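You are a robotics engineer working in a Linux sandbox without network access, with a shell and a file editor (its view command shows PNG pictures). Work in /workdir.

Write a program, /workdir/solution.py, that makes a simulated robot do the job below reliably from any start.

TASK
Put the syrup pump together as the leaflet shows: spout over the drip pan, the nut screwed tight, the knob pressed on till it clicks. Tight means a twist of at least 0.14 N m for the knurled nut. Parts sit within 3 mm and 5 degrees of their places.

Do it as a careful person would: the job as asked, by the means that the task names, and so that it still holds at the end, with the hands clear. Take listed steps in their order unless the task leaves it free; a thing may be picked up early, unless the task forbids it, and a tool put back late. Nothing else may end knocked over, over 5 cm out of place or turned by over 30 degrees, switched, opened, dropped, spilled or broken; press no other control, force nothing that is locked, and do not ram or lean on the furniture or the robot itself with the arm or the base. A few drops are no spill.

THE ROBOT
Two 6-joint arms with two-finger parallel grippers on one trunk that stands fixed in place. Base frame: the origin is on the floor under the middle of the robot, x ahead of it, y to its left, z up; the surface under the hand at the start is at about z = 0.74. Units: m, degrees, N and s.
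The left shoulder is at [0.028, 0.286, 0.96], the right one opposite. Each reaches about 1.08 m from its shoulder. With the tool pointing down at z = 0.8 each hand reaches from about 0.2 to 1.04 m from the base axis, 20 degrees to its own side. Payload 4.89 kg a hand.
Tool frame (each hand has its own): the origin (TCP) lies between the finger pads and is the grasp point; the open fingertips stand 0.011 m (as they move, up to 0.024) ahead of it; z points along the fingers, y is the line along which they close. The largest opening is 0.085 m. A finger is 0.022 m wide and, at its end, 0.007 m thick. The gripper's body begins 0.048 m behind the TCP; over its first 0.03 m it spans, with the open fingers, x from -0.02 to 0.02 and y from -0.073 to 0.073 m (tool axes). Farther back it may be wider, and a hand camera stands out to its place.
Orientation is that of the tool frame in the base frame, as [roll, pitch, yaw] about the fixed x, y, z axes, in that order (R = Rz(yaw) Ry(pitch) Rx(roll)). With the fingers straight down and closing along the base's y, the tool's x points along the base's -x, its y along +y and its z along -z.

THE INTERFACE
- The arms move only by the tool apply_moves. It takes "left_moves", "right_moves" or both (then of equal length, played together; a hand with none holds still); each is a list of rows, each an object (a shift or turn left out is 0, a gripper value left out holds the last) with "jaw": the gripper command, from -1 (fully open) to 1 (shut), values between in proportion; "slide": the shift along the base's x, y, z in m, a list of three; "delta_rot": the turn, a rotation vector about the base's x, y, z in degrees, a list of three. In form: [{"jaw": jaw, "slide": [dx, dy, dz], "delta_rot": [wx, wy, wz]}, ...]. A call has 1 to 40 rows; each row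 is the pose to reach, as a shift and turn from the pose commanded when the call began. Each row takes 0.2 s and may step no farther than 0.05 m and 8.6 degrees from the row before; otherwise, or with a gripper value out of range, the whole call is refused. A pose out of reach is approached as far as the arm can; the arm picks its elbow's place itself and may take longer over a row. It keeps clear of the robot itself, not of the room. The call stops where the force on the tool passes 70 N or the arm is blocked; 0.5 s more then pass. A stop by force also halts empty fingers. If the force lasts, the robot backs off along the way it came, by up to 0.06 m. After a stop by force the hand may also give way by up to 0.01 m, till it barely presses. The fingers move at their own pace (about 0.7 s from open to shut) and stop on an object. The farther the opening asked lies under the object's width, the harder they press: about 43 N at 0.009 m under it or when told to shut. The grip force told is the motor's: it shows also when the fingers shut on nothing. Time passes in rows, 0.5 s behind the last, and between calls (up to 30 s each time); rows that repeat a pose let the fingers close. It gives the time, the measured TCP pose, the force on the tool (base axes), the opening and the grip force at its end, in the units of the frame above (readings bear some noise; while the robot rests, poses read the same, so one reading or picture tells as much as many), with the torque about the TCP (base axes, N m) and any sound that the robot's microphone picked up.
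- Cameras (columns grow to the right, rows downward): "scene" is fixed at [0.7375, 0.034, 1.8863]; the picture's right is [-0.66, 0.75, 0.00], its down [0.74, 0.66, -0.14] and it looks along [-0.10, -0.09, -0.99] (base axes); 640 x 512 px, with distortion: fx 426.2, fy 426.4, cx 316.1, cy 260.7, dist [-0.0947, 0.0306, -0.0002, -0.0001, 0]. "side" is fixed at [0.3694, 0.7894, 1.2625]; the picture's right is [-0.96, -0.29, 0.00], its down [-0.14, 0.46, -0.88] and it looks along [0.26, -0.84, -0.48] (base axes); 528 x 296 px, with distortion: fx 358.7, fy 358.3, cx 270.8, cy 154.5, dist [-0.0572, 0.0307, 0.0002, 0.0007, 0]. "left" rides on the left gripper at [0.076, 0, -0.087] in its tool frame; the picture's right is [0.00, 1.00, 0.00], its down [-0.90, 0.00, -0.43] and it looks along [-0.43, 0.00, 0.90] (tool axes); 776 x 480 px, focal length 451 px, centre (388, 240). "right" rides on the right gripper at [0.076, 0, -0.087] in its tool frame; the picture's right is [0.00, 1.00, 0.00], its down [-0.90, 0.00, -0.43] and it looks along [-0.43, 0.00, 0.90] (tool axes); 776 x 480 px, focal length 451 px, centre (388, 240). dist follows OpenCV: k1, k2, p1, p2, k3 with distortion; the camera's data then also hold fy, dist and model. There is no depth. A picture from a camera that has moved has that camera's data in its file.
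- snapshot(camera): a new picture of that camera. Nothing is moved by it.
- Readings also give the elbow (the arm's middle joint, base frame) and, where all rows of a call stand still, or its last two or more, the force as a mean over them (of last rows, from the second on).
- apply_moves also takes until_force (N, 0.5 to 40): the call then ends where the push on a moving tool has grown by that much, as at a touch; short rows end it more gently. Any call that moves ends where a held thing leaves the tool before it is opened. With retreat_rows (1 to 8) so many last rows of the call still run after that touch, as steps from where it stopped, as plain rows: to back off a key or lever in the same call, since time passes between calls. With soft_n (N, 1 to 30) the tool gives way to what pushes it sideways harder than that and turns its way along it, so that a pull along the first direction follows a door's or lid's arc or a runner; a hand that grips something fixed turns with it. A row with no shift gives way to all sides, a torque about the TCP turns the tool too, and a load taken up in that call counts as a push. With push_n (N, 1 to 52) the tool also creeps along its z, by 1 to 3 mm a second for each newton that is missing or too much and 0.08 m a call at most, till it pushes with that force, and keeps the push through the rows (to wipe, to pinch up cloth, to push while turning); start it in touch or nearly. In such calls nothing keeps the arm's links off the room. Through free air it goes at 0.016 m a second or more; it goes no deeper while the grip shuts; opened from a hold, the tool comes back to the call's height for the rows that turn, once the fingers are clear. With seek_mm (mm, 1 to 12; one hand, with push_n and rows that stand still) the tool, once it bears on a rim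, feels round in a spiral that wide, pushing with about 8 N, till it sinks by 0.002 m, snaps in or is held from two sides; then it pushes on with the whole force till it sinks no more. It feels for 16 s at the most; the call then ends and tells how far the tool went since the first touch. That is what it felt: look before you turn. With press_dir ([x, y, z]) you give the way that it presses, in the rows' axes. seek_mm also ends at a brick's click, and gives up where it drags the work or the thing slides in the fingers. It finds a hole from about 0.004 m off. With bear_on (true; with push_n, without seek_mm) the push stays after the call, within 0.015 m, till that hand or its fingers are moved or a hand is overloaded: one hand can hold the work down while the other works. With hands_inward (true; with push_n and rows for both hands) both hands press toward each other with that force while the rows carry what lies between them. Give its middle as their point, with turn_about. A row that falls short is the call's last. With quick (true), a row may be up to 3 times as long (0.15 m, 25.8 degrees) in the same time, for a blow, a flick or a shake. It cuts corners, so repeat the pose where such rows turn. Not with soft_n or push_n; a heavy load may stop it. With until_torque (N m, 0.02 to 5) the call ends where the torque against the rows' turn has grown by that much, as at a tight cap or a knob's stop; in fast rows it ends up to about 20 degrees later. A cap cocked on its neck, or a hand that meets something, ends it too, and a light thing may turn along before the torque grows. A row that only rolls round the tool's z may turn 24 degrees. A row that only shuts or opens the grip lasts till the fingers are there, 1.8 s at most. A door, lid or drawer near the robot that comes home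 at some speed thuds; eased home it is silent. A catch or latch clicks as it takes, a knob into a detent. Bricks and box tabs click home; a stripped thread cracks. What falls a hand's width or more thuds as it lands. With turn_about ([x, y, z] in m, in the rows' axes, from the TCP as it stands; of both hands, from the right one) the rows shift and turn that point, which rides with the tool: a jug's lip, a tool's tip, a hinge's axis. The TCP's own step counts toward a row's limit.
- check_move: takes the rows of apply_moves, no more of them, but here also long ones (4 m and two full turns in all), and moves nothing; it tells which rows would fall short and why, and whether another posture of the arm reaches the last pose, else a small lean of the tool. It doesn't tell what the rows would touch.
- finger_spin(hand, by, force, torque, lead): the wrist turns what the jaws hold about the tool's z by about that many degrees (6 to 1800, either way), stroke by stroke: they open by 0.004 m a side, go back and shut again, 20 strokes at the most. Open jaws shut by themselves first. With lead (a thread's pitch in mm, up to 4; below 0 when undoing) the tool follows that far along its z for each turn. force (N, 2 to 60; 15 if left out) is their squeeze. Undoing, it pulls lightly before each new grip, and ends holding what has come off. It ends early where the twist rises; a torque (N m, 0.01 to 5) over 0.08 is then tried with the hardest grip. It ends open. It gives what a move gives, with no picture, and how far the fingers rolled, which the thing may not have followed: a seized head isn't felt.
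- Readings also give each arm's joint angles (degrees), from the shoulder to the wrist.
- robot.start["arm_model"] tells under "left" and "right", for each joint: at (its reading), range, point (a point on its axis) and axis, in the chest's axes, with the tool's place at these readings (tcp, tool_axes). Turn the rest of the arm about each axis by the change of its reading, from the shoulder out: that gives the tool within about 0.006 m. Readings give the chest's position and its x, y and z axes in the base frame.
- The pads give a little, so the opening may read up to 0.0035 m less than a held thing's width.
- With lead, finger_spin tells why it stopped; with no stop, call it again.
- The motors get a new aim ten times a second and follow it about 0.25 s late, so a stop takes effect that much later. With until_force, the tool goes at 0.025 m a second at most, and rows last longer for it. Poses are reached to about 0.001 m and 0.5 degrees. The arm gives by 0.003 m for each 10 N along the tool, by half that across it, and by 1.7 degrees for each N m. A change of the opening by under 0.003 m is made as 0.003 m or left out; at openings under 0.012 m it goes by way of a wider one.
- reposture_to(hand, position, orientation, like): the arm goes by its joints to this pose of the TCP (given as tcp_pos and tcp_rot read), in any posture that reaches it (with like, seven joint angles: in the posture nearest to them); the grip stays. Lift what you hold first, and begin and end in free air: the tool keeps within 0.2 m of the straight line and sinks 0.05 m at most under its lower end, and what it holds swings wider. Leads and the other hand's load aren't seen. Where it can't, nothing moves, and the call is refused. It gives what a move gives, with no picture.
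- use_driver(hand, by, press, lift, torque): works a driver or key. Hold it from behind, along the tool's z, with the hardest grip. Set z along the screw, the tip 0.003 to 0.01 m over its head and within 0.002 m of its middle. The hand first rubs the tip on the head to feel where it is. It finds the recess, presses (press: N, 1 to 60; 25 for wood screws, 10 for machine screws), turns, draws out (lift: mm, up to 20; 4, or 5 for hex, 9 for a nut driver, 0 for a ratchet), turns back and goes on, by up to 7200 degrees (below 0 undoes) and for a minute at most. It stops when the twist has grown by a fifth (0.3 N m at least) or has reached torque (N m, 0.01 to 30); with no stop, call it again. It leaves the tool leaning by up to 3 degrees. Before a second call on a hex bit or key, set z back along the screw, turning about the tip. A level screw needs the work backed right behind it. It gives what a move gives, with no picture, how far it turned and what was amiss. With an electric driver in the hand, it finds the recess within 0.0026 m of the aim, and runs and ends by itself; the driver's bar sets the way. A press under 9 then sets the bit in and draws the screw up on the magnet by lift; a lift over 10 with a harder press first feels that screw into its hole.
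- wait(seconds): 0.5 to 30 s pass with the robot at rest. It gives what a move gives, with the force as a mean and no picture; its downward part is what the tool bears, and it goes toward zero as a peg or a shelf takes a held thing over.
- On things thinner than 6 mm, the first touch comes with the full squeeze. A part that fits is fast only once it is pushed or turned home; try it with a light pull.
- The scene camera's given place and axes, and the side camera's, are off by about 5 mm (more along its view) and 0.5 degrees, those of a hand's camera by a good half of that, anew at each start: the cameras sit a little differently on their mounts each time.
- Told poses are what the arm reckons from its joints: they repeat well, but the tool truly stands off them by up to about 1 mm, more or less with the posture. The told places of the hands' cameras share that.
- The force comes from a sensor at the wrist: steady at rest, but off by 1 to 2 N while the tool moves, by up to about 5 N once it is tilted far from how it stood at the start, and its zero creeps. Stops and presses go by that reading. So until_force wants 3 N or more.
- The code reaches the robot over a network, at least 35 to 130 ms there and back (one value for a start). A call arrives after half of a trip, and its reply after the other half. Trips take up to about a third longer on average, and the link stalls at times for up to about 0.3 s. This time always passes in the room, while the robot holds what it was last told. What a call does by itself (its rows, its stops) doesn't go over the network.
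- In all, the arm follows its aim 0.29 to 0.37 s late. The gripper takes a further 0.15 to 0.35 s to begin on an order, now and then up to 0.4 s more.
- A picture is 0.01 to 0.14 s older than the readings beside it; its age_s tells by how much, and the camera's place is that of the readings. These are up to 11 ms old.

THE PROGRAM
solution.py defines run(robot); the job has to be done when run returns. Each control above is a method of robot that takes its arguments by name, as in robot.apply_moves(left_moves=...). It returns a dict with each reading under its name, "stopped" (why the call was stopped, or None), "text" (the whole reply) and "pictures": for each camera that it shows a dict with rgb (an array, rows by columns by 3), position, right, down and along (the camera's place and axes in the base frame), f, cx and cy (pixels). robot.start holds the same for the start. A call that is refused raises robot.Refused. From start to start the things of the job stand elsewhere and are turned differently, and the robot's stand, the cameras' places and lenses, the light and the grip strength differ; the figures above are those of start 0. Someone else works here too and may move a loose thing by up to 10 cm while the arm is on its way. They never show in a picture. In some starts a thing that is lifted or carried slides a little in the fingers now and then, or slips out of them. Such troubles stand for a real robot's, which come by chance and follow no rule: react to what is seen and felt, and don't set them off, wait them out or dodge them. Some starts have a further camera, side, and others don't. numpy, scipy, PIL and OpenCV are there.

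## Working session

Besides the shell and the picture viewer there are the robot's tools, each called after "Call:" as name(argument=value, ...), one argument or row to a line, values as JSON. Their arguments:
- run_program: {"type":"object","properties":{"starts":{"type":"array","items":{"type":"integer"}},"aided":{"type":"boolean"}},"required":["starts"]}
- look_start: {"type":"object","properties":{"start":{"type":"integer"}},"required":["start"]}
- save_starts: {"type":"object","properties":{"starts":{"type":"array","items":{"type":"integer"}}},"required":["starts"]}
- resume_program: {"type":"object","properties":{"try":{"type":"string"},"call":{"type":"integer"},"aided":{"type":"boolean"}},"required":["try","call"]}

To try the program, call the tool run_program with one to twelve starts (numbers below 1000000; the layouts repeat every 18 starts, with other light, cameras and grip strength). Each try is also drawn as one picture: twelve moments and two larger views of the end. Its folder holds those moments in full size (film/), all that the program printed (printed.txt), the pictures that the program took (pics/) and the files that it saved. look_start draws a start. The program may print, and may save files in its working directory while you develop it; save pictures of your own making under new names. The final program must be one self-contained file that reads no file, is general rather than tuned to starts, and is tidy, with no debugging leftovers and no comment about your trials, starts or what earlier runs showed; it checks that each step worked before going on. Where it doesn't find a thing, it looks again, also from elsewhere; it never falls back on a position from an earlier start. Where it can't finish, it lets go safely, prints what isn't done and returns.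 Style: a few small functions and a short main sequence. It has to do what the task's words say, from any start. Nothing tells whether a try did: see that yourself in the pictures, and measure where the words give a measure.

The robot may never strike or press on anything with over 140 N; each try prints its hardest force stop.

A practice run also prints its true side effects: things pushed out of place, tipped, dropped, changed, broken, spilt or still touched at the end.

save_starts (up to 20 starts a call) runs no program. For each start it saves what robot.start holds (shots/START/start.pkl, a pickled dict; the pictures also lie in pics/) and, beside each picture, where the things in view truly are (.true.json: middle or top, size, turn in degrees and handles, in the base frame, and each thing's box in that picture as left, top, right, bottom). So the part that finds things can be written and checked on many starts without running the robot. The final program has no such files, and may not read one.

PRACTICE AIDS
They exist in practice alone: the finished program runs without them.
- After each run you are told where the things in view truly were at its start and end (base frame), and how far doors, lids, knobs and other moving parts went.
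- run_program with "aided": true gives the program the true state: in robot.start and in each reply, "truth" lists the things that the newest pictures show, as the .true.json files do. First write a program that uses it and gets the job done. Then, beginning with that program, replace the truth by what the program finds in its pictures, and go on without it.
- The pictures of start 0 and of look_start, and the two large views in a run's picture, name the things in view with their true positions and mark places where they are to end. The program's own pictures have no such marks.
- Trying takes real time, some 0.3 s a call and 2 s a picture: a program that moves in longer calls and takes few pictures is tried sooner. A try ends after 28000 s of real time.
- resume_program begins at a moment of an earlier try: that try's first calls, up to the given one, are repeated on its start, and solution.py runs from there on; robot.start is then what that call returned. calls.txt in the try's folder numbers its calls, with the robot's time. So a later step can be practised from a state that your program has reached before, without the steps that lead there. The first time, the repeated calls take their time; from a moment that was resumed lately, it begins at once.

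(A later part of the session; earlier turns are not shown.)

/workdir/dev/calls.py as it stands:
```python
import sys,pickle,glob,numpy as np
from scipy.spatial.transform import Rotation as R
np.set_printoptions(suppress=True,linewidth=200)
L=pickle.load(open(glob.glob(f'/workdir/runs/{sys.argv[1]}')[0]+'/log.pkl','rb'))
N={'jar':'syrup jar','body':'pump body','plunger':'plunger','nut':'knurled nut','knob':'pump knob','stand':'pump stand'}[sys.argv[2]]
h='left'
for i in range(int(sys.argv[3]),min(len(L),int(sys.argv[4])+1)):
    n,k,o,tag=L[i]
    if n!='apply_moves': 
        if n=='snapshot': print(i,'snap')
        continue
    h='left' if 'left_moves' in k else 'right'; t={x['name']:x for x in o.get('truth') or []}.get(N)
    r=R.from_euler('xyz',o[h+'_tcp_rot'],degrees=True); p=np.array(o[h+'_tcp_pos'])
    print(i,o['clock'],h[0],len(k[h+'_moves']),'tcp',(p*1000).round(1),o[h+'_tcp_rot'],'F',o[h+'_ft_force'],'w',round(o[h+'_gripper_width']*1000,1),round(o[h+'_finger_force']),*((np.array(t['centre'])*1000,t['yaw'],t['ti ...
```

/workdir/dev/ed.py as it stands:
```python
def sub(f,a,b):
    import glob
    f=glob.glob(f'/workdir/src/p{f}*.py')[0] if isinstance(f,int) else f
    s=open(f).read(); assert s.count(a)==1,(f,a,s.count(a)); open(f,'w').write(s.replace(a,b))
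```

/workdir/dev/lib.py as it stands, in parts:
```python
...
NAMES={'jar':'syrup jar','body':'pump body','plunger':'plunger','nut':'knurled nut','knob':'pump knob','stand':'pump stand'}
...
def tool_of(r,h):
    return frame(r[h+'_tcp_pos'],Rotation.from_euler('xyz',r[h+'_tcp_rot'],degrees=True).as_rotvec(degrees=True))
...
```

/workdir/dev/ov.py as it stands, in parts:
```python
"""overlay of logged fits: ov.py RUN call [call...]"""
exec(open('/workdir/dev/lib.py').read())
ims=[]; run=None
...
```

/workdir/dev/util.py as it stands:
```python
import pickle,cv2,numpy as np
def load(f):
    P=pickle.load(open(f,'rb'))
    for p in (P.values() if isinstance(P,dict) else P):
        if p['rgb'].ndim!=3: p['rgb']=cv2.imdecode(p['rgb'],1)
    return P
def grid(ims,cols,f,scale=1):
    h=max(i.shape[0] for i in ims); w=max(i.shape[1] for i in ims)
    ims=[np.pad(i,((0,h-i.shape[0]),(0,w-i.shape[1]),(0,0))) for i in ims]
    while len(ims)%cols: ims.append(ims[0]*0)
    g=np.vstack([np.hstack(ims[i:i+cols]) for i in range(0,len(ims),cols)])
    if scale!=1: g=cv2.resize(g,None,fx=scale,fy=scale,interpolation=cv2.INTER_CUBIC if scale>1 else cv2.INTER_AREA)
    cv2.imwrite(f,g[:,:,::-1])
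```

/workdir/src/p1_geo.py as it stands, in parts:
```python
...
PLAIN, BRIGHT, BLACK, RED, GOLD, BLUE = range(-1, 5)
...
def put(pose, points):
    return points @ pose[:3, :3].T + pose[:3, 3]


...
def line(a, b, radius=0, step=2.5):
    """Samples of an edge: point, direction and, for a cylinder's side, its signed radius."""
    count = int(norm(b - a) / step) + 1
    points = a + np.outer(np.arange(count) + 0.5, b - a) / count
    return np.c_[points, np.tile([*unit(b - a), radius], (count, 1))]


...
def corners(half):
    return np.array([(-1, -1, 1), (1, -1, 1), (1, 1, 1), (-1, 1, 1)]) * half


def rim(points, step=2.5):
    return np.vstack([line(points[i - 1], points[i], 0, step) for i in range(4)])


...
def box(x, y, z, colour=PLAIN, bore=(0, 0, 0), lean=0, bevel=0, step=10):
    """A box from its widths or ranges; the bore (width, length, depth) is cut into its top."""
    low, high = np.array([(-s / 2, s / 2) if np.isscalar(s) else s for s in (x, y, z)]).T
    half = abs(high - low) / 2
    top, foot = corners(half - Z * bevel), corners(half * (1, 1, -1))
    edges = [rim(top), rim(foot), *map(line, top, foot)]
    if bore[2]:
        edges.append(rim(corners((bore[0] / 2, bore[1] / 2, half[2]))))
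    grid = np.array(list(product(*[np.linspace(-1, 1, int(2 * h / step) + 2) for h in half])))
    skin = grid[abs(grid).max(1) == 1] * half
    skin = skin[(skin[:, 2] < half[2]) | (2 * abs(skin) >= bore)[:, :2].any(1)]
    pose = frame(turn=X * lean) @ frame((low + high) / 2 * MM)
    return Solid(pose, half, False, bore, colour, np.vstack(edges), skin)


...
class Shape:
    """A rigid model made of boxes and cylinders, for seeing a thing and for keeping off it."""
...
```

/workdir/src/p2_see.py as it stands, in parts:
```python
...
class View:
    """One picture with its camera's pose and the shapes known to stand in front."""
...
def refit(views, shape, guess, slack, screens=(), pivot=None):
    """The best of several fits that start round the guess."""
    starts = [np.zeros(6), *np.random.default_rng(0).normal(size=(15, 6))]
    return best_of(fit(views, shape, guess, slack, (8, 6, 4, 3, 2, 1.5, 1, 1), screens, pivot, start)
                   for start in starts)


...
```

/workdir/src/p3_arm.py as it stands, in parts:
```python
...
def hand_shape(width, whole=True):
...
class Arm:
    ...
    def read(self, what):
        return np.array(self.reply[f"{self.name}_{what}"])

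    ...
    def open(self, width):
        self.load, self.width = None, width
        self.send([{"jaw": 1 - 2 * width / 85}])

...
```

View /workdir/pics/a.png

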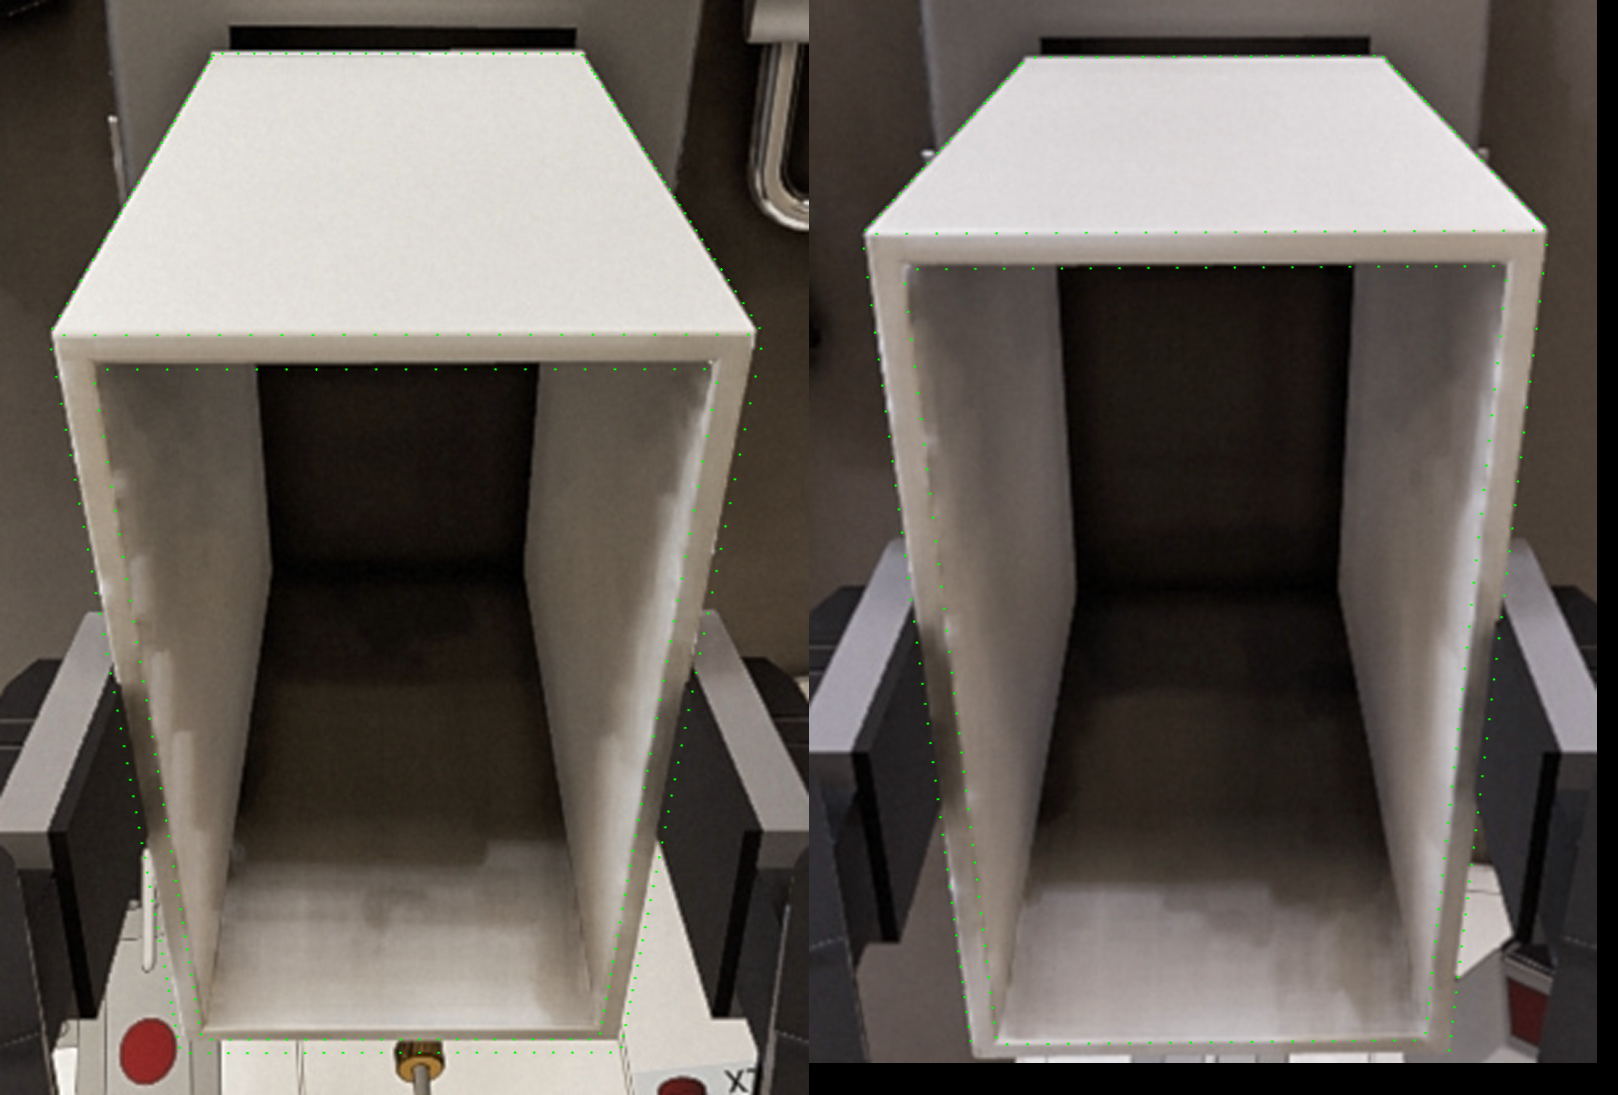

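```bash
cd /workdir && python3 - <<'E'
exec(open('/workdir/dev/ed.py').read())
sub(1,'''def rim(points, step=2.5):
    return np.vstack([line(points[i - 1], points[i], 0, step) for i in range(4)])
''','''def cage(top, foot):
    return [*map(line, top, foot), *(line(rim[i - 1], rim[i]) for rim in (top, foot) for i in range(4))]
''')
sub(1,'''    top, foot = corners(half - Z * bevel), corners(half * (1, 1, -1))
    edges = [rim(top), rim(foot), *map(line, top, foot)]
    if bore[2]:
        edges.append(rim(corners((bore[0] / 2, bore[1] / 2, half[2]))))
''','''    edges = cage(corners(half - Z * bevel), corners(half * (1, 1, -1)))
    if bore[2]:
        mouth = corners((bore[0] / 2, bore[1] / 2, half[2]))
        edges += cage(mouth, mouth - Z * bore[2])
''')
E
cat >> dev/lib.py <<'E'
def logged(runs,name,pick=lambda tag,nv:True):
    """(run, call, tag, views, pose, guess, share, truth) of logged fits"""
    for run in sorted(sum([glob.glob('/workdir/runs/'+r) for r in runs],[])):
        if not os.path.exists(run+'/fits.pkl'): continue
        L=pickle.load(open(run+'/log.pkl','rb')); F=pickle.load(open(run+'/fits.pkl','rb'))
        for (n,calls),sc,sh,T,poses,g in F:
            if n==name and pick(L[calls[-1]][3],len(calls)):
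                V=[]
                for c,p in zip(calls,poses):
                    (h,pic),=L[c][2]['pictures'].items(); v=View(dict(pic,rgb=cv2.imdecode(pic['rgb'],1))); v.pose=p
                    r=L[c-1][2]; v.tool=tool_of(r,h); v.screens.append((hand_shape(round(r[h+'_gripper_width']*1000),False),v.tool,.0015)); V.append(v)
                tr={t['name']:t for t in L[calls[-1]][2].get('truth') or []}.get(NAMES.get(n))
                yield os.path.basename(run),calls[-1],L[calls[-1]][3],V,T,g,sh,tr
E
cat > /tmp/a.py <<'E'
exec(open('/workdir/dev/lib.py').read())
D=[d for d in logged(['017*'],'jar',lambda t,n:'check' in t)]
for wall,floor,h in [(3,3,100),(2.5,2.5,100),(2.3,2.5,100),(2.7,2.5,100),(2.5,4,100),(2.5,10,100),(2.5,30,100),(2.5,2.5,99),(2.5,2.5,101)]:
    S=Shape(box(56,100,(0,h),BRIGHT,bore=(56-2*wall,100-2*wall,h-floor)))
    M=[refit(d[3],S,d[4],(2,2,2,2,2,2)) for d in D]
    print(wall,floor,h,np.round([m.share for m in M],2),np.round(np.mean([m.score for m in M]),2),[((put(m.pose,S.middle)-d[7]['centre'])*1000).round(1).tolist() for m,d in zip(M,D)])
E
OMP_NUM_THREADS=1 python3 /tmp/a.py
```

```text
3 3 100 [0.75 0.74 0.76 0.72 0.72 0.71] 8.2 [[-0.5, 0.3, -1.4], [-0.2, -0.1, -0.0], [-0.8, 0.7, -0.3], [-0.6, -0.0, 0.0], [0.3, 1.3, 0.0], [-0.1, 1.5, -0.0]]
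2.5 2.5 100 [0.73 0.7  0.76 0.76 0.76 0.74] 8.63 [[-0.5, 0.2, -1.6], [-0.2, -0.1, -0.4], [-0.7, 0.4, -0.8], [0.1, -0.0, -1.3], [0.4, 1.4, -0.1], [-0.1, 1.5, -0.3]]
2.3 2.5 100 [0.66 0.62 0.7  0.7  0.68 0.67] 7.84 [[-0.4, 0.2, -1.8], [-0.2, -0.1, -0.5], [-0.4, -0.0, -1.3], [0.5, 0.1, -1.9], [0.4, 1.4, -0.2], [-0.0, 1.4, -0.3]]
2.7 2.5 100 [0.75 0.75 0.78 0.75 0.77 0.76] 8.86 [[-0.5, 0.3, -1.6], [-0.2, -0.0, -0.3], [-0.7, 0.4, -0.9], [-0.5, -0.1, -0.7], [0.3, 1.4, 0.0], [-0.1, 1.6, -0.1]]
2.5 4 100 [0.71 0.68 0.71 0.7  0.74 0.73] 8.35 [[-0.4, 0.2, -1.5], [-0.2, -0.0, -0.4], [-0.6, 0.4, -0.9], [0.3, 0.1, -1.5], [0.4, 1.4, -0.1], [-0.1, 1.5, -0.2]]
2.5 10 100 [0.67 0.64 0.64 0.62 0.7  0.69] 7.43 [[-0.5, 0.2, -1.4], [-0.2, -0.0, -0.4], [-0.4, 0.7, -0.8], [0.2, 0.4, -1.2], [0.4, 1.4, -0.1], [-0.1, 1.5, -0.3]]
2.5 30 100 [0.64 0.62 0.55 0.52 0.68 0.67] 6.65 [[-0.5, 0.2, -1.4], [-0.2, -0.0, -0.4], [-0.6, 0.6, -0.8], [-0.1, -0.1, -1.1], [0.4, 1.4, -0.1], [-0.1, 1.5, -0.2]]
2.5 2.5 99 [0.72 0.68 0.73 0.72 0.74 0.73] 8.55 [[-0.4, 0.3, -1.0], [-0.2, -0.1, 0.1], [-0.6, 0.4, -0.4], [0.2, -0.1, -0.9], [0.3, 1.4, 0.4], [-0.1, 1.5, 0.2]]
2.5 2.5 101 [0.73 0.71 0.77 0.76 0.76 0.74] 8.67 [[-0.5, 0.2, -1.9], [-0.1, -0.1, -0.9], [-0.7, 0.4, -1.3], [-0.0, -0.1, -1.5], [0.4, 1.4, -0.6], [-0.0, 1.5, -0.7]]
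```

```bash
cd /workdir && grep -v "housing\| jar \| stand " runs/017_start36/printed.txt | cut -c1-175 | head -56; python3 dev/calls.py 017_start36 plunger 139 165 | cut -c1-150
```

```text
[46 116s]   press from tcp [618.8 -19.6 861. ] F [ 0.1  0.1 -0.3] M [-0.03 -0.01  0.01] w 0.0561 over floor 2.8
[52 122s]   pressed tcp [619.3 -19.6 860.4] F [ 0.  -0.1  8.9] M [-0.29  0.48  0.01] w 0.0561 over floor 2.2 peak [-1.2, -0.9, 17.7]
[60 133s] inspect ('jar',) -> 1.2
[69 162s]   locate 12.7 sh 0.75 moved 0.2mm 0.3d body [ 712.2 -425.6  766.3] yaw 161.3 tilt 78.8 ERR [0.2 1.4 0.3] yaw -15.0 tilt 79
[69 162s] PLAN body seat 2.8 right 27 [  0. -20.  25.] lean 36 45
[78 187s]   pre 6.2 sh 0.60 moved 0.6mm 0.2d body [ 711.7 -425.7  766.4] yaw 162.0 tilt 78.7 ERR [ -1.3   1.3 -49.6] yaw -16.0 tilt 78
[80 188s]   load 6.0 sh 0.63 moved 1.0mm 1.5d body [ 712.4 -426.2  814.1] yaw 168.2 tilt 77.9 ERR [-0.6  0.8 -1.9] yaw -16.0 tilt 78
[90 206s]   load 5.1 sh 0.63 moved 0.7mm 0.9d body [589.6 -17.7 946.1] yaw 89.7 tilt 0.2 ERR [ 0.6  0.3 -1.9] yaw -91.0 tilt 0
[96 221s]   press from tcp [638.3 -10.  895.1] F [-2.6  2.  -0.9] M [-0.02 -0.29  0.25] w 0.026 over floor 2.2
[101 225s]   pressed tcp [637.9  -9.5 893.9] F [-3.9  1.   7. ] M [-0.21 -0.18  0.13] w 0.026 over floor 1.0 peak [-4.8, -1.0, 14.9]
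[109 237s]   inspect 7.5 sh 0.65 moved 2.1mm 0.3d body [590.7 -18.1 842.7] yaw 90.4 tilt 0.2 ERR [1.7 1.9 1.7] yaw -90.0 tilt 0
[109 237s] inspect ('body',) -> 1.3
[118 266s]   locate 6.6 sh 0.68 moved 1.5mm 0.7d plunger [ 647.7 -257.2  802.8] yaw 160.0 tilt 0.5 ERR [ 0.7 -1.2 -2.2] yaw -69.0 tilt 0
[118 266s] PLAN plunger seat 0.2 right 12 [ 0.  0. 97.] lean 0 0
[128 291s]   pre 3.9 sh 0.54 moved 1.0mm 0.1d plunger [ 647.4 -256.3  802.8] yaw 160.0 tilt 0.4 ERR [  0.4  -0.3 -52.2] yaw -69.0 tilt 1
[130 292s]   load 4.7 sh 0.57 moved 0.9mm 0.4d plunger [ 647.4 -257.1  853.3] yaw 159.9 tilt 0.6 ERR [ 0.4 -1.1 -1.7] yaw -69.0 tilt 1
[136 300s]   sight 8.2 sh 0.63 moved 0.7mm 0.1d body [590.2 -18.3 842.2] yaw 90.3 tilt 0.2 ERR [1.2 1.7 1.2] yaw -90.0 tilt 0
[139 307s]   load 4.7 sh 0.58 moved 2.2mm 0.3d plunger [640.1 -17.5 986.3] yaw -179.7 tilt 0.7 ERR [0.1 0.5 0.3] yaw -48.0 tilt 0
[144 ] STOPPED: stopped in row 2 (right hand): it sank and bears again, or is held from two sides; the commanded pose is now the measured one
[144 ] SEEK ['the right tool went since the first touch: [-0.0015, -0.0007, -0.0651]']
[144 322s]   press from tcp [639.1 -19.  948.2] F [-0.2  0.   1.5] M [-0.04  0.    0.02] w 0.0115 over floor 0.4
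[154 331s]   pressed tcp [639.5 -18.4 942.2] F [-1.1 -0.8 10.9] M [-0.05  0.1   0.01] w 0.0115 over floor -5.6 peak [-3.9, -2.2, 25.5]
[162 342s]   inspect 5.8 sh 0.69 moved 1.7mm 0.3d plunger [638.6 -18.3 898.3] yaw 90.2 tilt 0.3 ERR [-0.4 -0.3  0.3] yaw -47.0 tilt 0
[162 342s]   inspect 6.6 sh 0.59 moved 1.1mm 0.1d body [589.1 -18.4 842.5] yaw 90.2 tilt 0.2 ERR [1.1 0.6 1.5] yaw -90.0 tilt 0
[162 342s] inspect ('plunger',) -> -1.0
[171 366s]   locate 8.4 sh 0.76 moved 0.4mm 1.4d nut [516.  292.6 749.2] yaw -0.0 tilt 1.4 ERR [1.  0.6 0.2] yaw 163.0 tilt 0
[171 366s] PLAN nut seat 1.0 left 37 [ 0.  0. 14.] lean 0 0
[180 388s]   pre 5.2 sh 0.69 moved 1.2mm 0.0d nut [515.2 291.7 749.4] yaw 0.0 tilt 0.0 ERR [  1.2  -0.3 -48.6] yaw 163.0 tilt 0
[182 389s]   load 5.1 sh 0.75 moved 0.5mm 0.1d nut [514.8 291.5 798.5] yaw 0.1 tilt 0.1 ERR [ 0.8 -0.5  0.5] yaw 163.0 tilt 0
[189 399s]   sight 7.4 sh 0.62 moved 0.2mm 0.3d body [589.2 -18.  842.4] yaw 89.9 tilt 0.3 ERR [1.2 1.  1.4] yaw -90.0 tilt 0
[189 399s]   sight 6.6 sh 0.65 moved 0.6mm 0.0d plunger [639.1 -18.1 898.1] yaw 90.2 tilt 0.3 ERR [ 0.1 -0.1  0.1] yaw -47.0 tilt 0
[192 407s]   load 4.8 sh 0.74 moved 0.3mm 0.2d nut [639.7 -18.  984.6] yaw -60.1 tilt 0.4 ERR [ 0.7 -0.  -0.4] yaw 103.0 tilt 0
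[197 418s]   press from tcp [638.8 -17.9 931.5] F [0.2 0.  0.4] M [-0.01  0.01  0.02] w 0.0367 over floor 13.5
[199 420s]   pressed tcp [638.8 -17.9 931.4] F [0.  0.  2.1] M [ 0.   -0.02  0.02] w 0.0367 over floor 13.4 peak [-0.4, 0.2, 3.6]
[207 450s]   stroke False tcp [638.4 -19.3 925.7] F [-2.2 -1.1  5.3] M [0.09 0.02 0.03] w 0.038 [0.639, -0.019, 0.908]
[212 472s]   stroke False tcp [638.2 -19.1 922.8] F [-1.7 -0.6  3.4] M [-0.06  0.01  0.04] w 0.0376 [0.639, -0.019, 0.906]
[217 494s]   stroke False tcp [638.7 -18.8 920. ] F [-2.2 -2.1  5.9] M [ 0.06 -0.03  0.03] w 0.0367 [0.639, -0.018, 0.903]
[228 517s]   stroke True tcp [640.3 -20.  918.9] F [ 0.9 -4.6 -0.1] M [-0.2   0.04  0.6 ] w 0.0367 [0.639, -0.019, 0.902]
[236 527s]   inspect 7.5 sh 0.76 moved 2.3mm 0.1d nut [639.8 -20.1 902.8] yaw 90.0 tilt 0.1 ERR [0.8 0.9 0.8] yaw 101.0 tilt 0
[236 527s]   inspect 7.3 sh 0.68 moved 1.2mm 0.7d body [589.2 -18.9 842.7] yaw 89.3 tilt 0.3 ERR [1.2 1.1 1.7] yaw -91.0 tilt 0
[236 527s]   inspect 4.7 sh 0.74 moved 1.6mm 0.0d plunger [639.4 -19.7 898. ] yaw 90.2 tilt 0.3 ERR [0.4 1.3 0. ] yaw -48.0 tilt 0
[236 527s] inspect ('nut',) -> 0.3
[245 549s]   locate 8.5 sh 0.76 moved 0.3mm 0.6d knob [ 411.2 -365.2  753.1] yaw -0.0 tilt 0.6 ERR [ 0.2 -0.2 -0.9] yaw -57.0 tilt 0
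[245 549s] PLAN knob seat 0.6 right 39 [ 0.  0. 18.] lean 0 0
[254 568s]   pre 5.0 sh 0.64 moved 0.4mm 0.0d knob [ 410.9 -365.   753.3] yaw 0.0 tilt 0.0 ERR [ -0.1  -0.  -49.7] yaw -57.0 tilt 0
[256 569s]   load 3.9 sh 0.61 moved 1.0mm 1.2d knob [ 410.5 -364.8  803.6] yaw -0.4 tilt 1.5 ERR [-0.5  0.2  0.6] yaw -57.0 tilt 0
[263 579s]   sight 7.0 sh 0.66 moved 2.6mm 0.3d body [590.1 -21.1 842.8] yaw 88.9 tilt 0.2 ERR [ 2.1 -1.1  1.8] yaw -91.0 tilt 0
[263 579s]   sight 4.6 sh 0.70 moved 1.6mm 0.0d plunger [639.3 -21.1 897.3] yaw 90.2 tilt 0.3 ERR [ 0.3 -0.1 -0.7] yaw -48.0 tilt 0
[263 579s]   sight 7.8 sh 0.76 moved 1.3mm 0.0d nut [639.7 -21.4 902.5] yaw 90.0 tilt 0.1 ERR [ 0.7 -0.4  0.5] yaw 101.0 tilt 0
[266 588s]   load 3.6 sh 0.56 moved 0.3mm 0.3d knob [639.7 -20.8 988.8] yaw 90.1 tilt 0.3 ERR [-0.3 -0.8  0.8] yaw 33.0 tilt 1
[270 594s]   press from tcp [639.4 -20.9 974.3] F [-0.6  0.4  1.5] M [-0.12 -0.01  0.02] w 0.0397 over floor 4.8
[275 press ] HEARD: snap
[277 600s]   pressed tcp [639.9 -21.1 972.5] F [-1.8 -0.4 10.5] M [-0.14  0.08  0.02] w 0.0397 over floor 3.0 peak [-3.3, -1.4, 20.1]
[285 610s]   inspect 7.2 sh 0.70 moved 1.1mm 0.2d knob [639.7 -20.9 955.2] yaw 89.9 tilt 0.2 ERR [-0.3  0.1 -1.8] yaw 33.0 tilt 0
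[285 610s]   inspect 8.3 sh 0.68 moved 0.4mm 0.4d body [590.  -21.2 842.9] yaw 88.5 tilt 0.2 ERR [ 2.  -1.2  1.9] yaw -91.0 tilt 0
[285 610s]   inspect 0.1 sh 0.32 moved 0.4mm 0.0d plunger [639.5 -21.4 897.3] yaw 90.2 tilt 0.3 ERR [-0.5 -0.4  0.3] yaw -48.0 tilt 0
139 snap
140 308.8 r 2 tcp [ 640.5  -18.5 1022.4] [179.9, -0.8, 120.3] F [0.0, 0.3, -0.9] w 11.5 41 [640. -18. 972.] -48.0 0 in [-0. -0. 50.]  
141 309.7 r 1 tcp [ 639.9  -19.6 1021. ] [-179.7, -1.1, 119.8] F [-0.1, 0.3, -0.6] w 11.5 41 [639. -19. 970.] -49.0 1 in [-0. -0. 51.]  
142 310.6 r 1 tcp [ 640.3  -18.2 1018.4] [179.9, -0.8, 120.3] F [-0.1, 0.1, -0.7] w 11.5 41 [640. -17. 968.] -48.0 0 in [ 0.  0. 50.]  
143 312.9 r 20 tcp [ 640.7  -18.2 1012.9] [179.9, -0.7, 120.3] F [0.1, 0.5, 0.6] w 11.5 40 [640. -17. 962.] -48.0 0 in [ 1. -0. 51.] STOP 
144 322.4 r 2 tcp [639.1 -19.  948.2] [-179.8, -0.2, 120.4] F [-0.2, 0.0, 1.5] w 11.5 41 [639. -19. 898.] -47.0 0 in [-0.  0. 50.] STOP 
145 323.3 r 1 tcp [639.1 -19.  948.2] [-179.8, -0.2, 120.4] F [-0.3, -0.5, 4.5] w 11.5 40 [639. -19. 898.] -47.0 0 in [-0.  0. 50.]  
146 324.1 r 1 tcp [639.1 -19.  948.2] [-179.8, -0.2, 120.4] F [-1.3, -0.7, 8.7] w 11.5 41 [639. -19. 898.] -47.0 0 in [-0.  0. 50.]  
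147 325.0 r 1 tcp [639.1 -19.  948.2] [-179.9, -0.2, 120.4] F [-1.6, -0.8, 12.7] w 11.5 42 [639. -19. 898.] -47.0 0 in [-0.  0. 50.]  
148 325.9 r 1 tcp [639.1 -19.  948.2] [-179.9, -0.1, 120.4] F [-2.2, -1.4, 16.9] w 11.5 41 [639. -19. 898.] -47.0 0 in [-0.  0. 50.]  
149 326.8 r 1 tcp [639.2 -18.9 948.2] [-179.9, -0.1, 120.4] F [-3.0, -1.9, 20.5] w 11.5 41 [639. -19. 898.] -47.0 0 in [-0. -0. 50.]  
150 327.6 r 1 tcp [639.2 -18.9 948.2] [-180.0, -0.1, 120.4] F [-3.4, -2.2, 24.8] w 11.5 41 [639. -19. 898.] -47.0 0 in [-0. -0. 50.]  
151 328.5 r 1 tcp [639.3 -18.8 948.2] [-180.0, -0.1, 120.4] F [-3.7, -2.4, 28.6] w 11.5 41 [639. -19. 898.] -47.0 0 in [-0. -0. 50.]  
152 329.4 r 1 tcp [639.5 -18.8 947.1] [-180.0, -0.1, 120.4] F [-4.5, -2.7, 30.7] w 11.5 42 [639. -18. 898.] -47.0 0 in [ 1. -0. 49.]  
153 330.2 r 1 tcp [639.5 -18.4 942.2] [-179.9, -0.2, 120.4] F [-3.9, -2.2, 25.5] w 11.5 41 [639. -18. 898.] -47.0 0 in [ 0. -0. 44.]  
154 331.1 r 1 tcp [639.5 -18.4 942.2] [-179.9, -0.2, 120.4] F [-1.1, -0.8, 10.9] w 11.5 41 [639. -18. 898.] -47.0 0 in [ 0. -0. 44.]  
155 332.8 r 1 tcp [639.4 -18.4 942.1] [-179.8, -0.2, 120.4] F [-0.1, 0.1, -0.2] w 24.4 0 [639. -18. 898.] -47.0 0 in [ 0.  0. 44.]  
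156 334.4 r 5 tcp [639.9 -18.8 996.4] [-179.9, -0.2, 120.4] F [-0.1, 0.6, -0.7] w 24.4 0 [639. -18. 898.] -47.0 0 in [ 1. -0. 98.]  
157 338.1 r 13 tcp [ 546.3  -98.2 1206.2] [180.0, -0.2, -180.0] F [0.1, 0.6, -0.1] w 24.4 0 [639. -18. 898.] -47.0 0 in [-94.  80. 308.]  
159 snap
160 341.1 r 5 tcp [ 546.6   62.3 1205.3] [-179.8, 0.1, -180.0] F [0.0, 0.2, -0.4] w 24.4 0 [639. -18. 898.] -47.0 0 in [-92. -79. 308.]  
162 snap
163 357.5 r 20 tcp [ 371.3 -628.7 1151. ] [179.7, 0.1, 153.8] F [0.3, 0.4, 0.1] w 24.4 0 [639. -18. 898.] -47.0 0 in [ 30. 665. 256.]  
164 358.8 r 3 tcp [ 300.  -650.4 1119.8] [179.9, -0.3, 150.2] F [0.3, 0.1, 0.0] w 24.4 0 [639. -18. 898.] -47.0 0 in [ 19. 717. 223.]  
165 snap
```

```bash
cd /workdir && wc -l src/*.py dev/*.py && cat src/p1*.py
```

```text
  181 src/p1_geo.py
  291 src/p2_see.py
  211 src/p3_arm.py
  113 src/p4_plan.py
  166 src/p5_bench.py
  195 src/p6_work.py
   55 dev/ba.py
   38 dev/base.py
   14 dev/calls.py
   33 dev/collect.py
    4 dev/ed.py
   16 dev/fit1.py
   29 dev/fit2.py
   28 dev/fit3.py
   50 dev/fit4.py
   82 dev/geo.py
   19 dev/kin.py
   39 dev/lib.py
   30 dev/logwrap.py
   37 dev/mech.py
   11 dev/montage.py
   10 dev/ov.py
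    5 dev/sheet.py
   49 dev/trace.py
   13 dev/util.py
   14 dev/x.py
 1733 total
"""Puts the syrup pump together: jar, pump body, plunger, nut and knob, in the leaflet's order.

Things are found by laying models of them over the pictures. Poses are 4 x 4 matrices in the
base frame, in metres and degrees; the models' measures are written in millimetres.
"""
from collections import namedtuple
from functools import lru_cache
from itertools import chain, islice, product

import cv2
import numpy as np
from numpy.lib.stride_tricks import sliding_window_view
from numpy.linalg import inv, norm
from scipy.spatial import KDTree
from scipy.spatial.transform import Rotation

MM = 0.001
TABLE = 0.74
X, Y, Z = np.eye(3)
PLAIN, BRIGHT, BLACK, RED, GOLD, BLUE = range(-1, 5)


# ---------------------------------------------------------------- geometry

def frame(at=(0, 0, 0), turn=(0, 0, 0)):
    pose = np.eye(4)
    pose[:3, :3], pose[:3, 3] = cv2.Rodrigues(np.radians(turn, dtype=float))[0], at
    return pose


def put(pose, points):
    return points @ pose[:3, :3].T + pose[:3, 3]


def raised(pose, height):
    return frame(Z * height) @ pose


def unit(vectors):
    return vectors / (norm(vectors, axis=-1, keepdims=True) + 1e-12)


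def turn_of(pose):
    return Rotation.from_matrix(pose[:3, :3]).as_rotvec(degrees=True)


def line(a, b, radius=0, step=2.5):
    """Samples of an edge: point, direction and, for a cylinder's side, its signed radius."""
    count = int(norm(b - a) / step) + 1
    points = a + np.outer(np.arange(count) + 0.5, b - a) / count
    return np.c_[points, np.tile([*unit(b - a), radius], (count, 1))]


def ring(radius, z, step=2.5):
    angle = np.linspace(0, 2 * np.pi, int(6.3 * radius / step) + 2, endpoint=False)
    cos, sin, zero = np.cos(angle), np.sin(angle), 0 * angle
    return np.c_[cos * radius, sin * radius, zero + z, -sin, cos, zero, zero]


def corners(half):
    return np.array([(-1, -1, 1), (1, -1, 1), (1, 1, 1), (-1, 1, 1)]) * half


def cage(top, foot):
    return [*map(line, top, foot), *(line(rim[i - 1], rim[i]) for rim in (top, foot) for i in range(4))]


Solid = namedtuple("Solid", "pose half round bore colour edges skin")


def box(x, y, z, colour=PLAIN, bore=(0, 0, 0), lean=0, bevel=0, step=10):
    """A box from its widths or ranges; the bore (width, length, depth) is cut into its top."""
    low, high = np.array([(-s / 2, s / 2) if np.isscalar(s) else s for s in (x, y, z)]).T
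    half = abs(high - low) / 2
    edges = cage(corners(half - Z * bevel), corners(half * (1, 1, -1)))
    if bore[2]:
        mouth = corners((bore[0] / 2, bore[1] / 2, half[2]))
        edges += cage(mouth, mouth - Z * bore[2])
    grid = np.array(list(product(*[np.linspace(-1, 1, int(2 * h / step) + 2) for h in half])))
    skin = grid[abs(grid).max(1) == 1] * half
    skin = skin[(skin[:, 2] < half[2]) | (2 * abs(skin) >= bore)[:, :2].any(1)]
    pose = frame(turn=X * lean) @ frame((low + high) / 2 * MM)
    return Solid(pose, half, False, bore, colour, np.vstack(edges), skin)


def rod(a, b, diameter, colour=PLAIN, bore=(0, 0), rims=(-1, 1), step=8):
    """A cylinder between two points or heights; the bore (diameter, depth) is at its end."""
    a, b = [Z * end if np.isscalar(end) else np.array(end) for end in (a, b)]
    radius, half = diameter / 2, norm(b - a) / 2
    edges = [line(-Z * half, Z * half, side * radius) for side in (-1, 1)]
    edges += [ring(radius, end * half) for end in rims]
    if bore[1]:
        edges.append(ring(bore[0] / 2, half))
    skin = [ring(radius, z, step) for z in np.linspace(-half, half, int(2 * half / step) + 2)]
    skin += [ring((radius + bore[0] / 2) / 2, z, step) for z in (-half, half)]
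    pose = frame((a + b) / 2 * MM, X * np.degrees(np.arctan2((a - b)[1], (b - a)[2])))
    return Solid(pose, (radius, radius, half), True, (bore[0], *bore), colour,
                 np.vstack(edges), np.vstack(skin)[:, :3])


def tube(bends, diameter, colour):
    return [rod((0, *a), (0, *b), diameter, colour, rims=()) for a, b in zip(bends, bends[1:])]


class Shape:
    """A rigid model made of boxes and cylinders, for seeing a thing and for keeping off it."""

    def __init__(self, *solids):
        self.back = inv([s.pose for s in solids])
        self.half = np.array([s.half for s in solids])[:, None] * MM
        self.round = np.array([s.round for s in solids])[:, None]
        self.bore = np.array([s.bore for s in solids])[:, None] * MM * (0.5, 0.5, 1)
        self.edges = np.vstack([np.c_[put(s.pose, s.edges[:, :3] * MM), s.edges[:, 3:6]
                                      @ s.pose[:3, :3].T, s.edges[:, 6] * MM] for s in solids])
        self.skin = np.vstack([put(s.pose, s.skin * MM) for s in solids])
        self.colours = np.concatenate([[s.colour] * len(s.skin) for s in solids])
        self.middle = (self.skin.min(0) + self.skin.max(0)) / 2
        self.radius = norm(self.skin - self.middle, axis=1).max()

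    def local(self, points):
        return points @ self.back[:, :3, :3].transpose(0, 2, 1) + self.back[:, None, :3, 3]

    def distance(self, local, half):
        x, y, z = (abs(local) - half).T
        x = np.where(self.round.T, np.hypot(*local.T[:2]) - half.T[0], x)
        over = np.array([x, np.where(self.round.T, -1, y), z])
        return norm(np.maximum(over, 0), axis=0) + np.minimum(over.max(0), 0)

    def gap(self, points):
        """The least distance from the points to the surface, below zero inside."""
        local = self.local(points)
        return np.maximum(self.distance(local, self.half),
                          -self.distance(local - self.half * Z, self.bore)).min(initial=1)

    def span(self, start, ray, half):
        """Where rays enter and leave each solid."""
        first, second = (-half - start) / ray, (half - start) / ray
        a, b = (ray[..., :2] ** 2).sum(2), (start * ray)[..., :2].sum(2)
        c = (start[..., :2] ** 2).sum(2) - half[..., 0] ** 2
        root = np.where(self.round, np.sqrt(np.maximum(b * b - a * c, 0)), np.inf)
        return (np.maximum(np.minimum(first, second).max(2), (-b - root) / a),
                np.minimum(np.maximum(first, second).min(2), (-b + root) / a))

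    def hides(self, points, eye, margin=-0.2 * MM):
        start = self.local(points)
        ray = self.local(eye[None]) - start + 1e-12
        enter, leave = np.clip(self.span(start, ray, self.half + margin), 0, 1)
        opens, closes = self.span(start - self.half * Z, ray, self.bore - margin)
        return ((leave > enter) & ((enter < opens) | (leave > closes))).any(0)

    def outline(self, eye, most=600):
        """Points and directions of the edges that show from the eye."""
        edges = self.edges[::len(self.edges) // most + 1]
        points, along, radius = edges[:, :3], edges[:, 3:6], edges[:, 6:]
        across = np.cross(along, eye - points)
        lean = np.minimum(abs(radius) / (norm(across, axis=1, keepdims=True) + 1e-9), 1)
        points = (points + radius * unit(across) * np.sqrt(1 - lean ** 2)
                  + abs(radius) * lean * np.cross(unit(across), along))
        shown = ~self.hides(points, eye)
        return points[shown], along[shown]


SHAPES = {
    "leaflet": Shape(box(420, (-1, 0), (0, 305), BRIGHT, lean=30, step=40)),
    "housing": Shape(box(98.8, 143, (0, 90), bore=(57.2, 101.2, 70), bevel=2.4),
                     box(95, (74, 141), (0, 9.6), BLACK)),
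    "stand": Shape(box(140, 120, (0, 8), BLACK), box((-65, -57), 108, (8, 100), BLACK),
                   box((-10, -2), 108, (8, 100), BLACK)),
    "jar": Shape(box(56, 100, (0, 100), BRIGHT, bore=(50, 94, 97))),
    "body": Shape(box(58.4, 103.3, (0, 3)), box(48, 92, (-6, 0)),
                  rod((0, -20, -84.4), (0, -20, 44.7), 26.8, BRIGHT, bore=(22, 65)),
                  *tube([(-7, -75.7), (28, -75.7), (34, -69.7), (34, 36.2), (40, 42.2),
                         (101.6, 42.2), (107.6, 36.2), (107.6, 20)], 8, BRIGHT)),
    "plunger": Shape(rod(0, 10, 20.5, BLUE), rod(10, 54.2, 17, rims=()),
                     rod(54.2, 57.6, 19.4, BLUE), rod(57.6, 113.5, 12),
                     rod(113.5, 115, 9, rims=[1])),
    "nut": Shape(rod(16.5, 0, 37.5, GOLD, (27.5, 12), [1]),
                 rod(16.5, 18, 35.2, GOLD, (12.7, 2), [1])),
    "knob": Shape(rod(13, 0, 23, RED, bore=(12.5, 12)), rod(13, 22, 39.3, RED),
                  rod(22, 27, 22, RED, rims=())),
}
```

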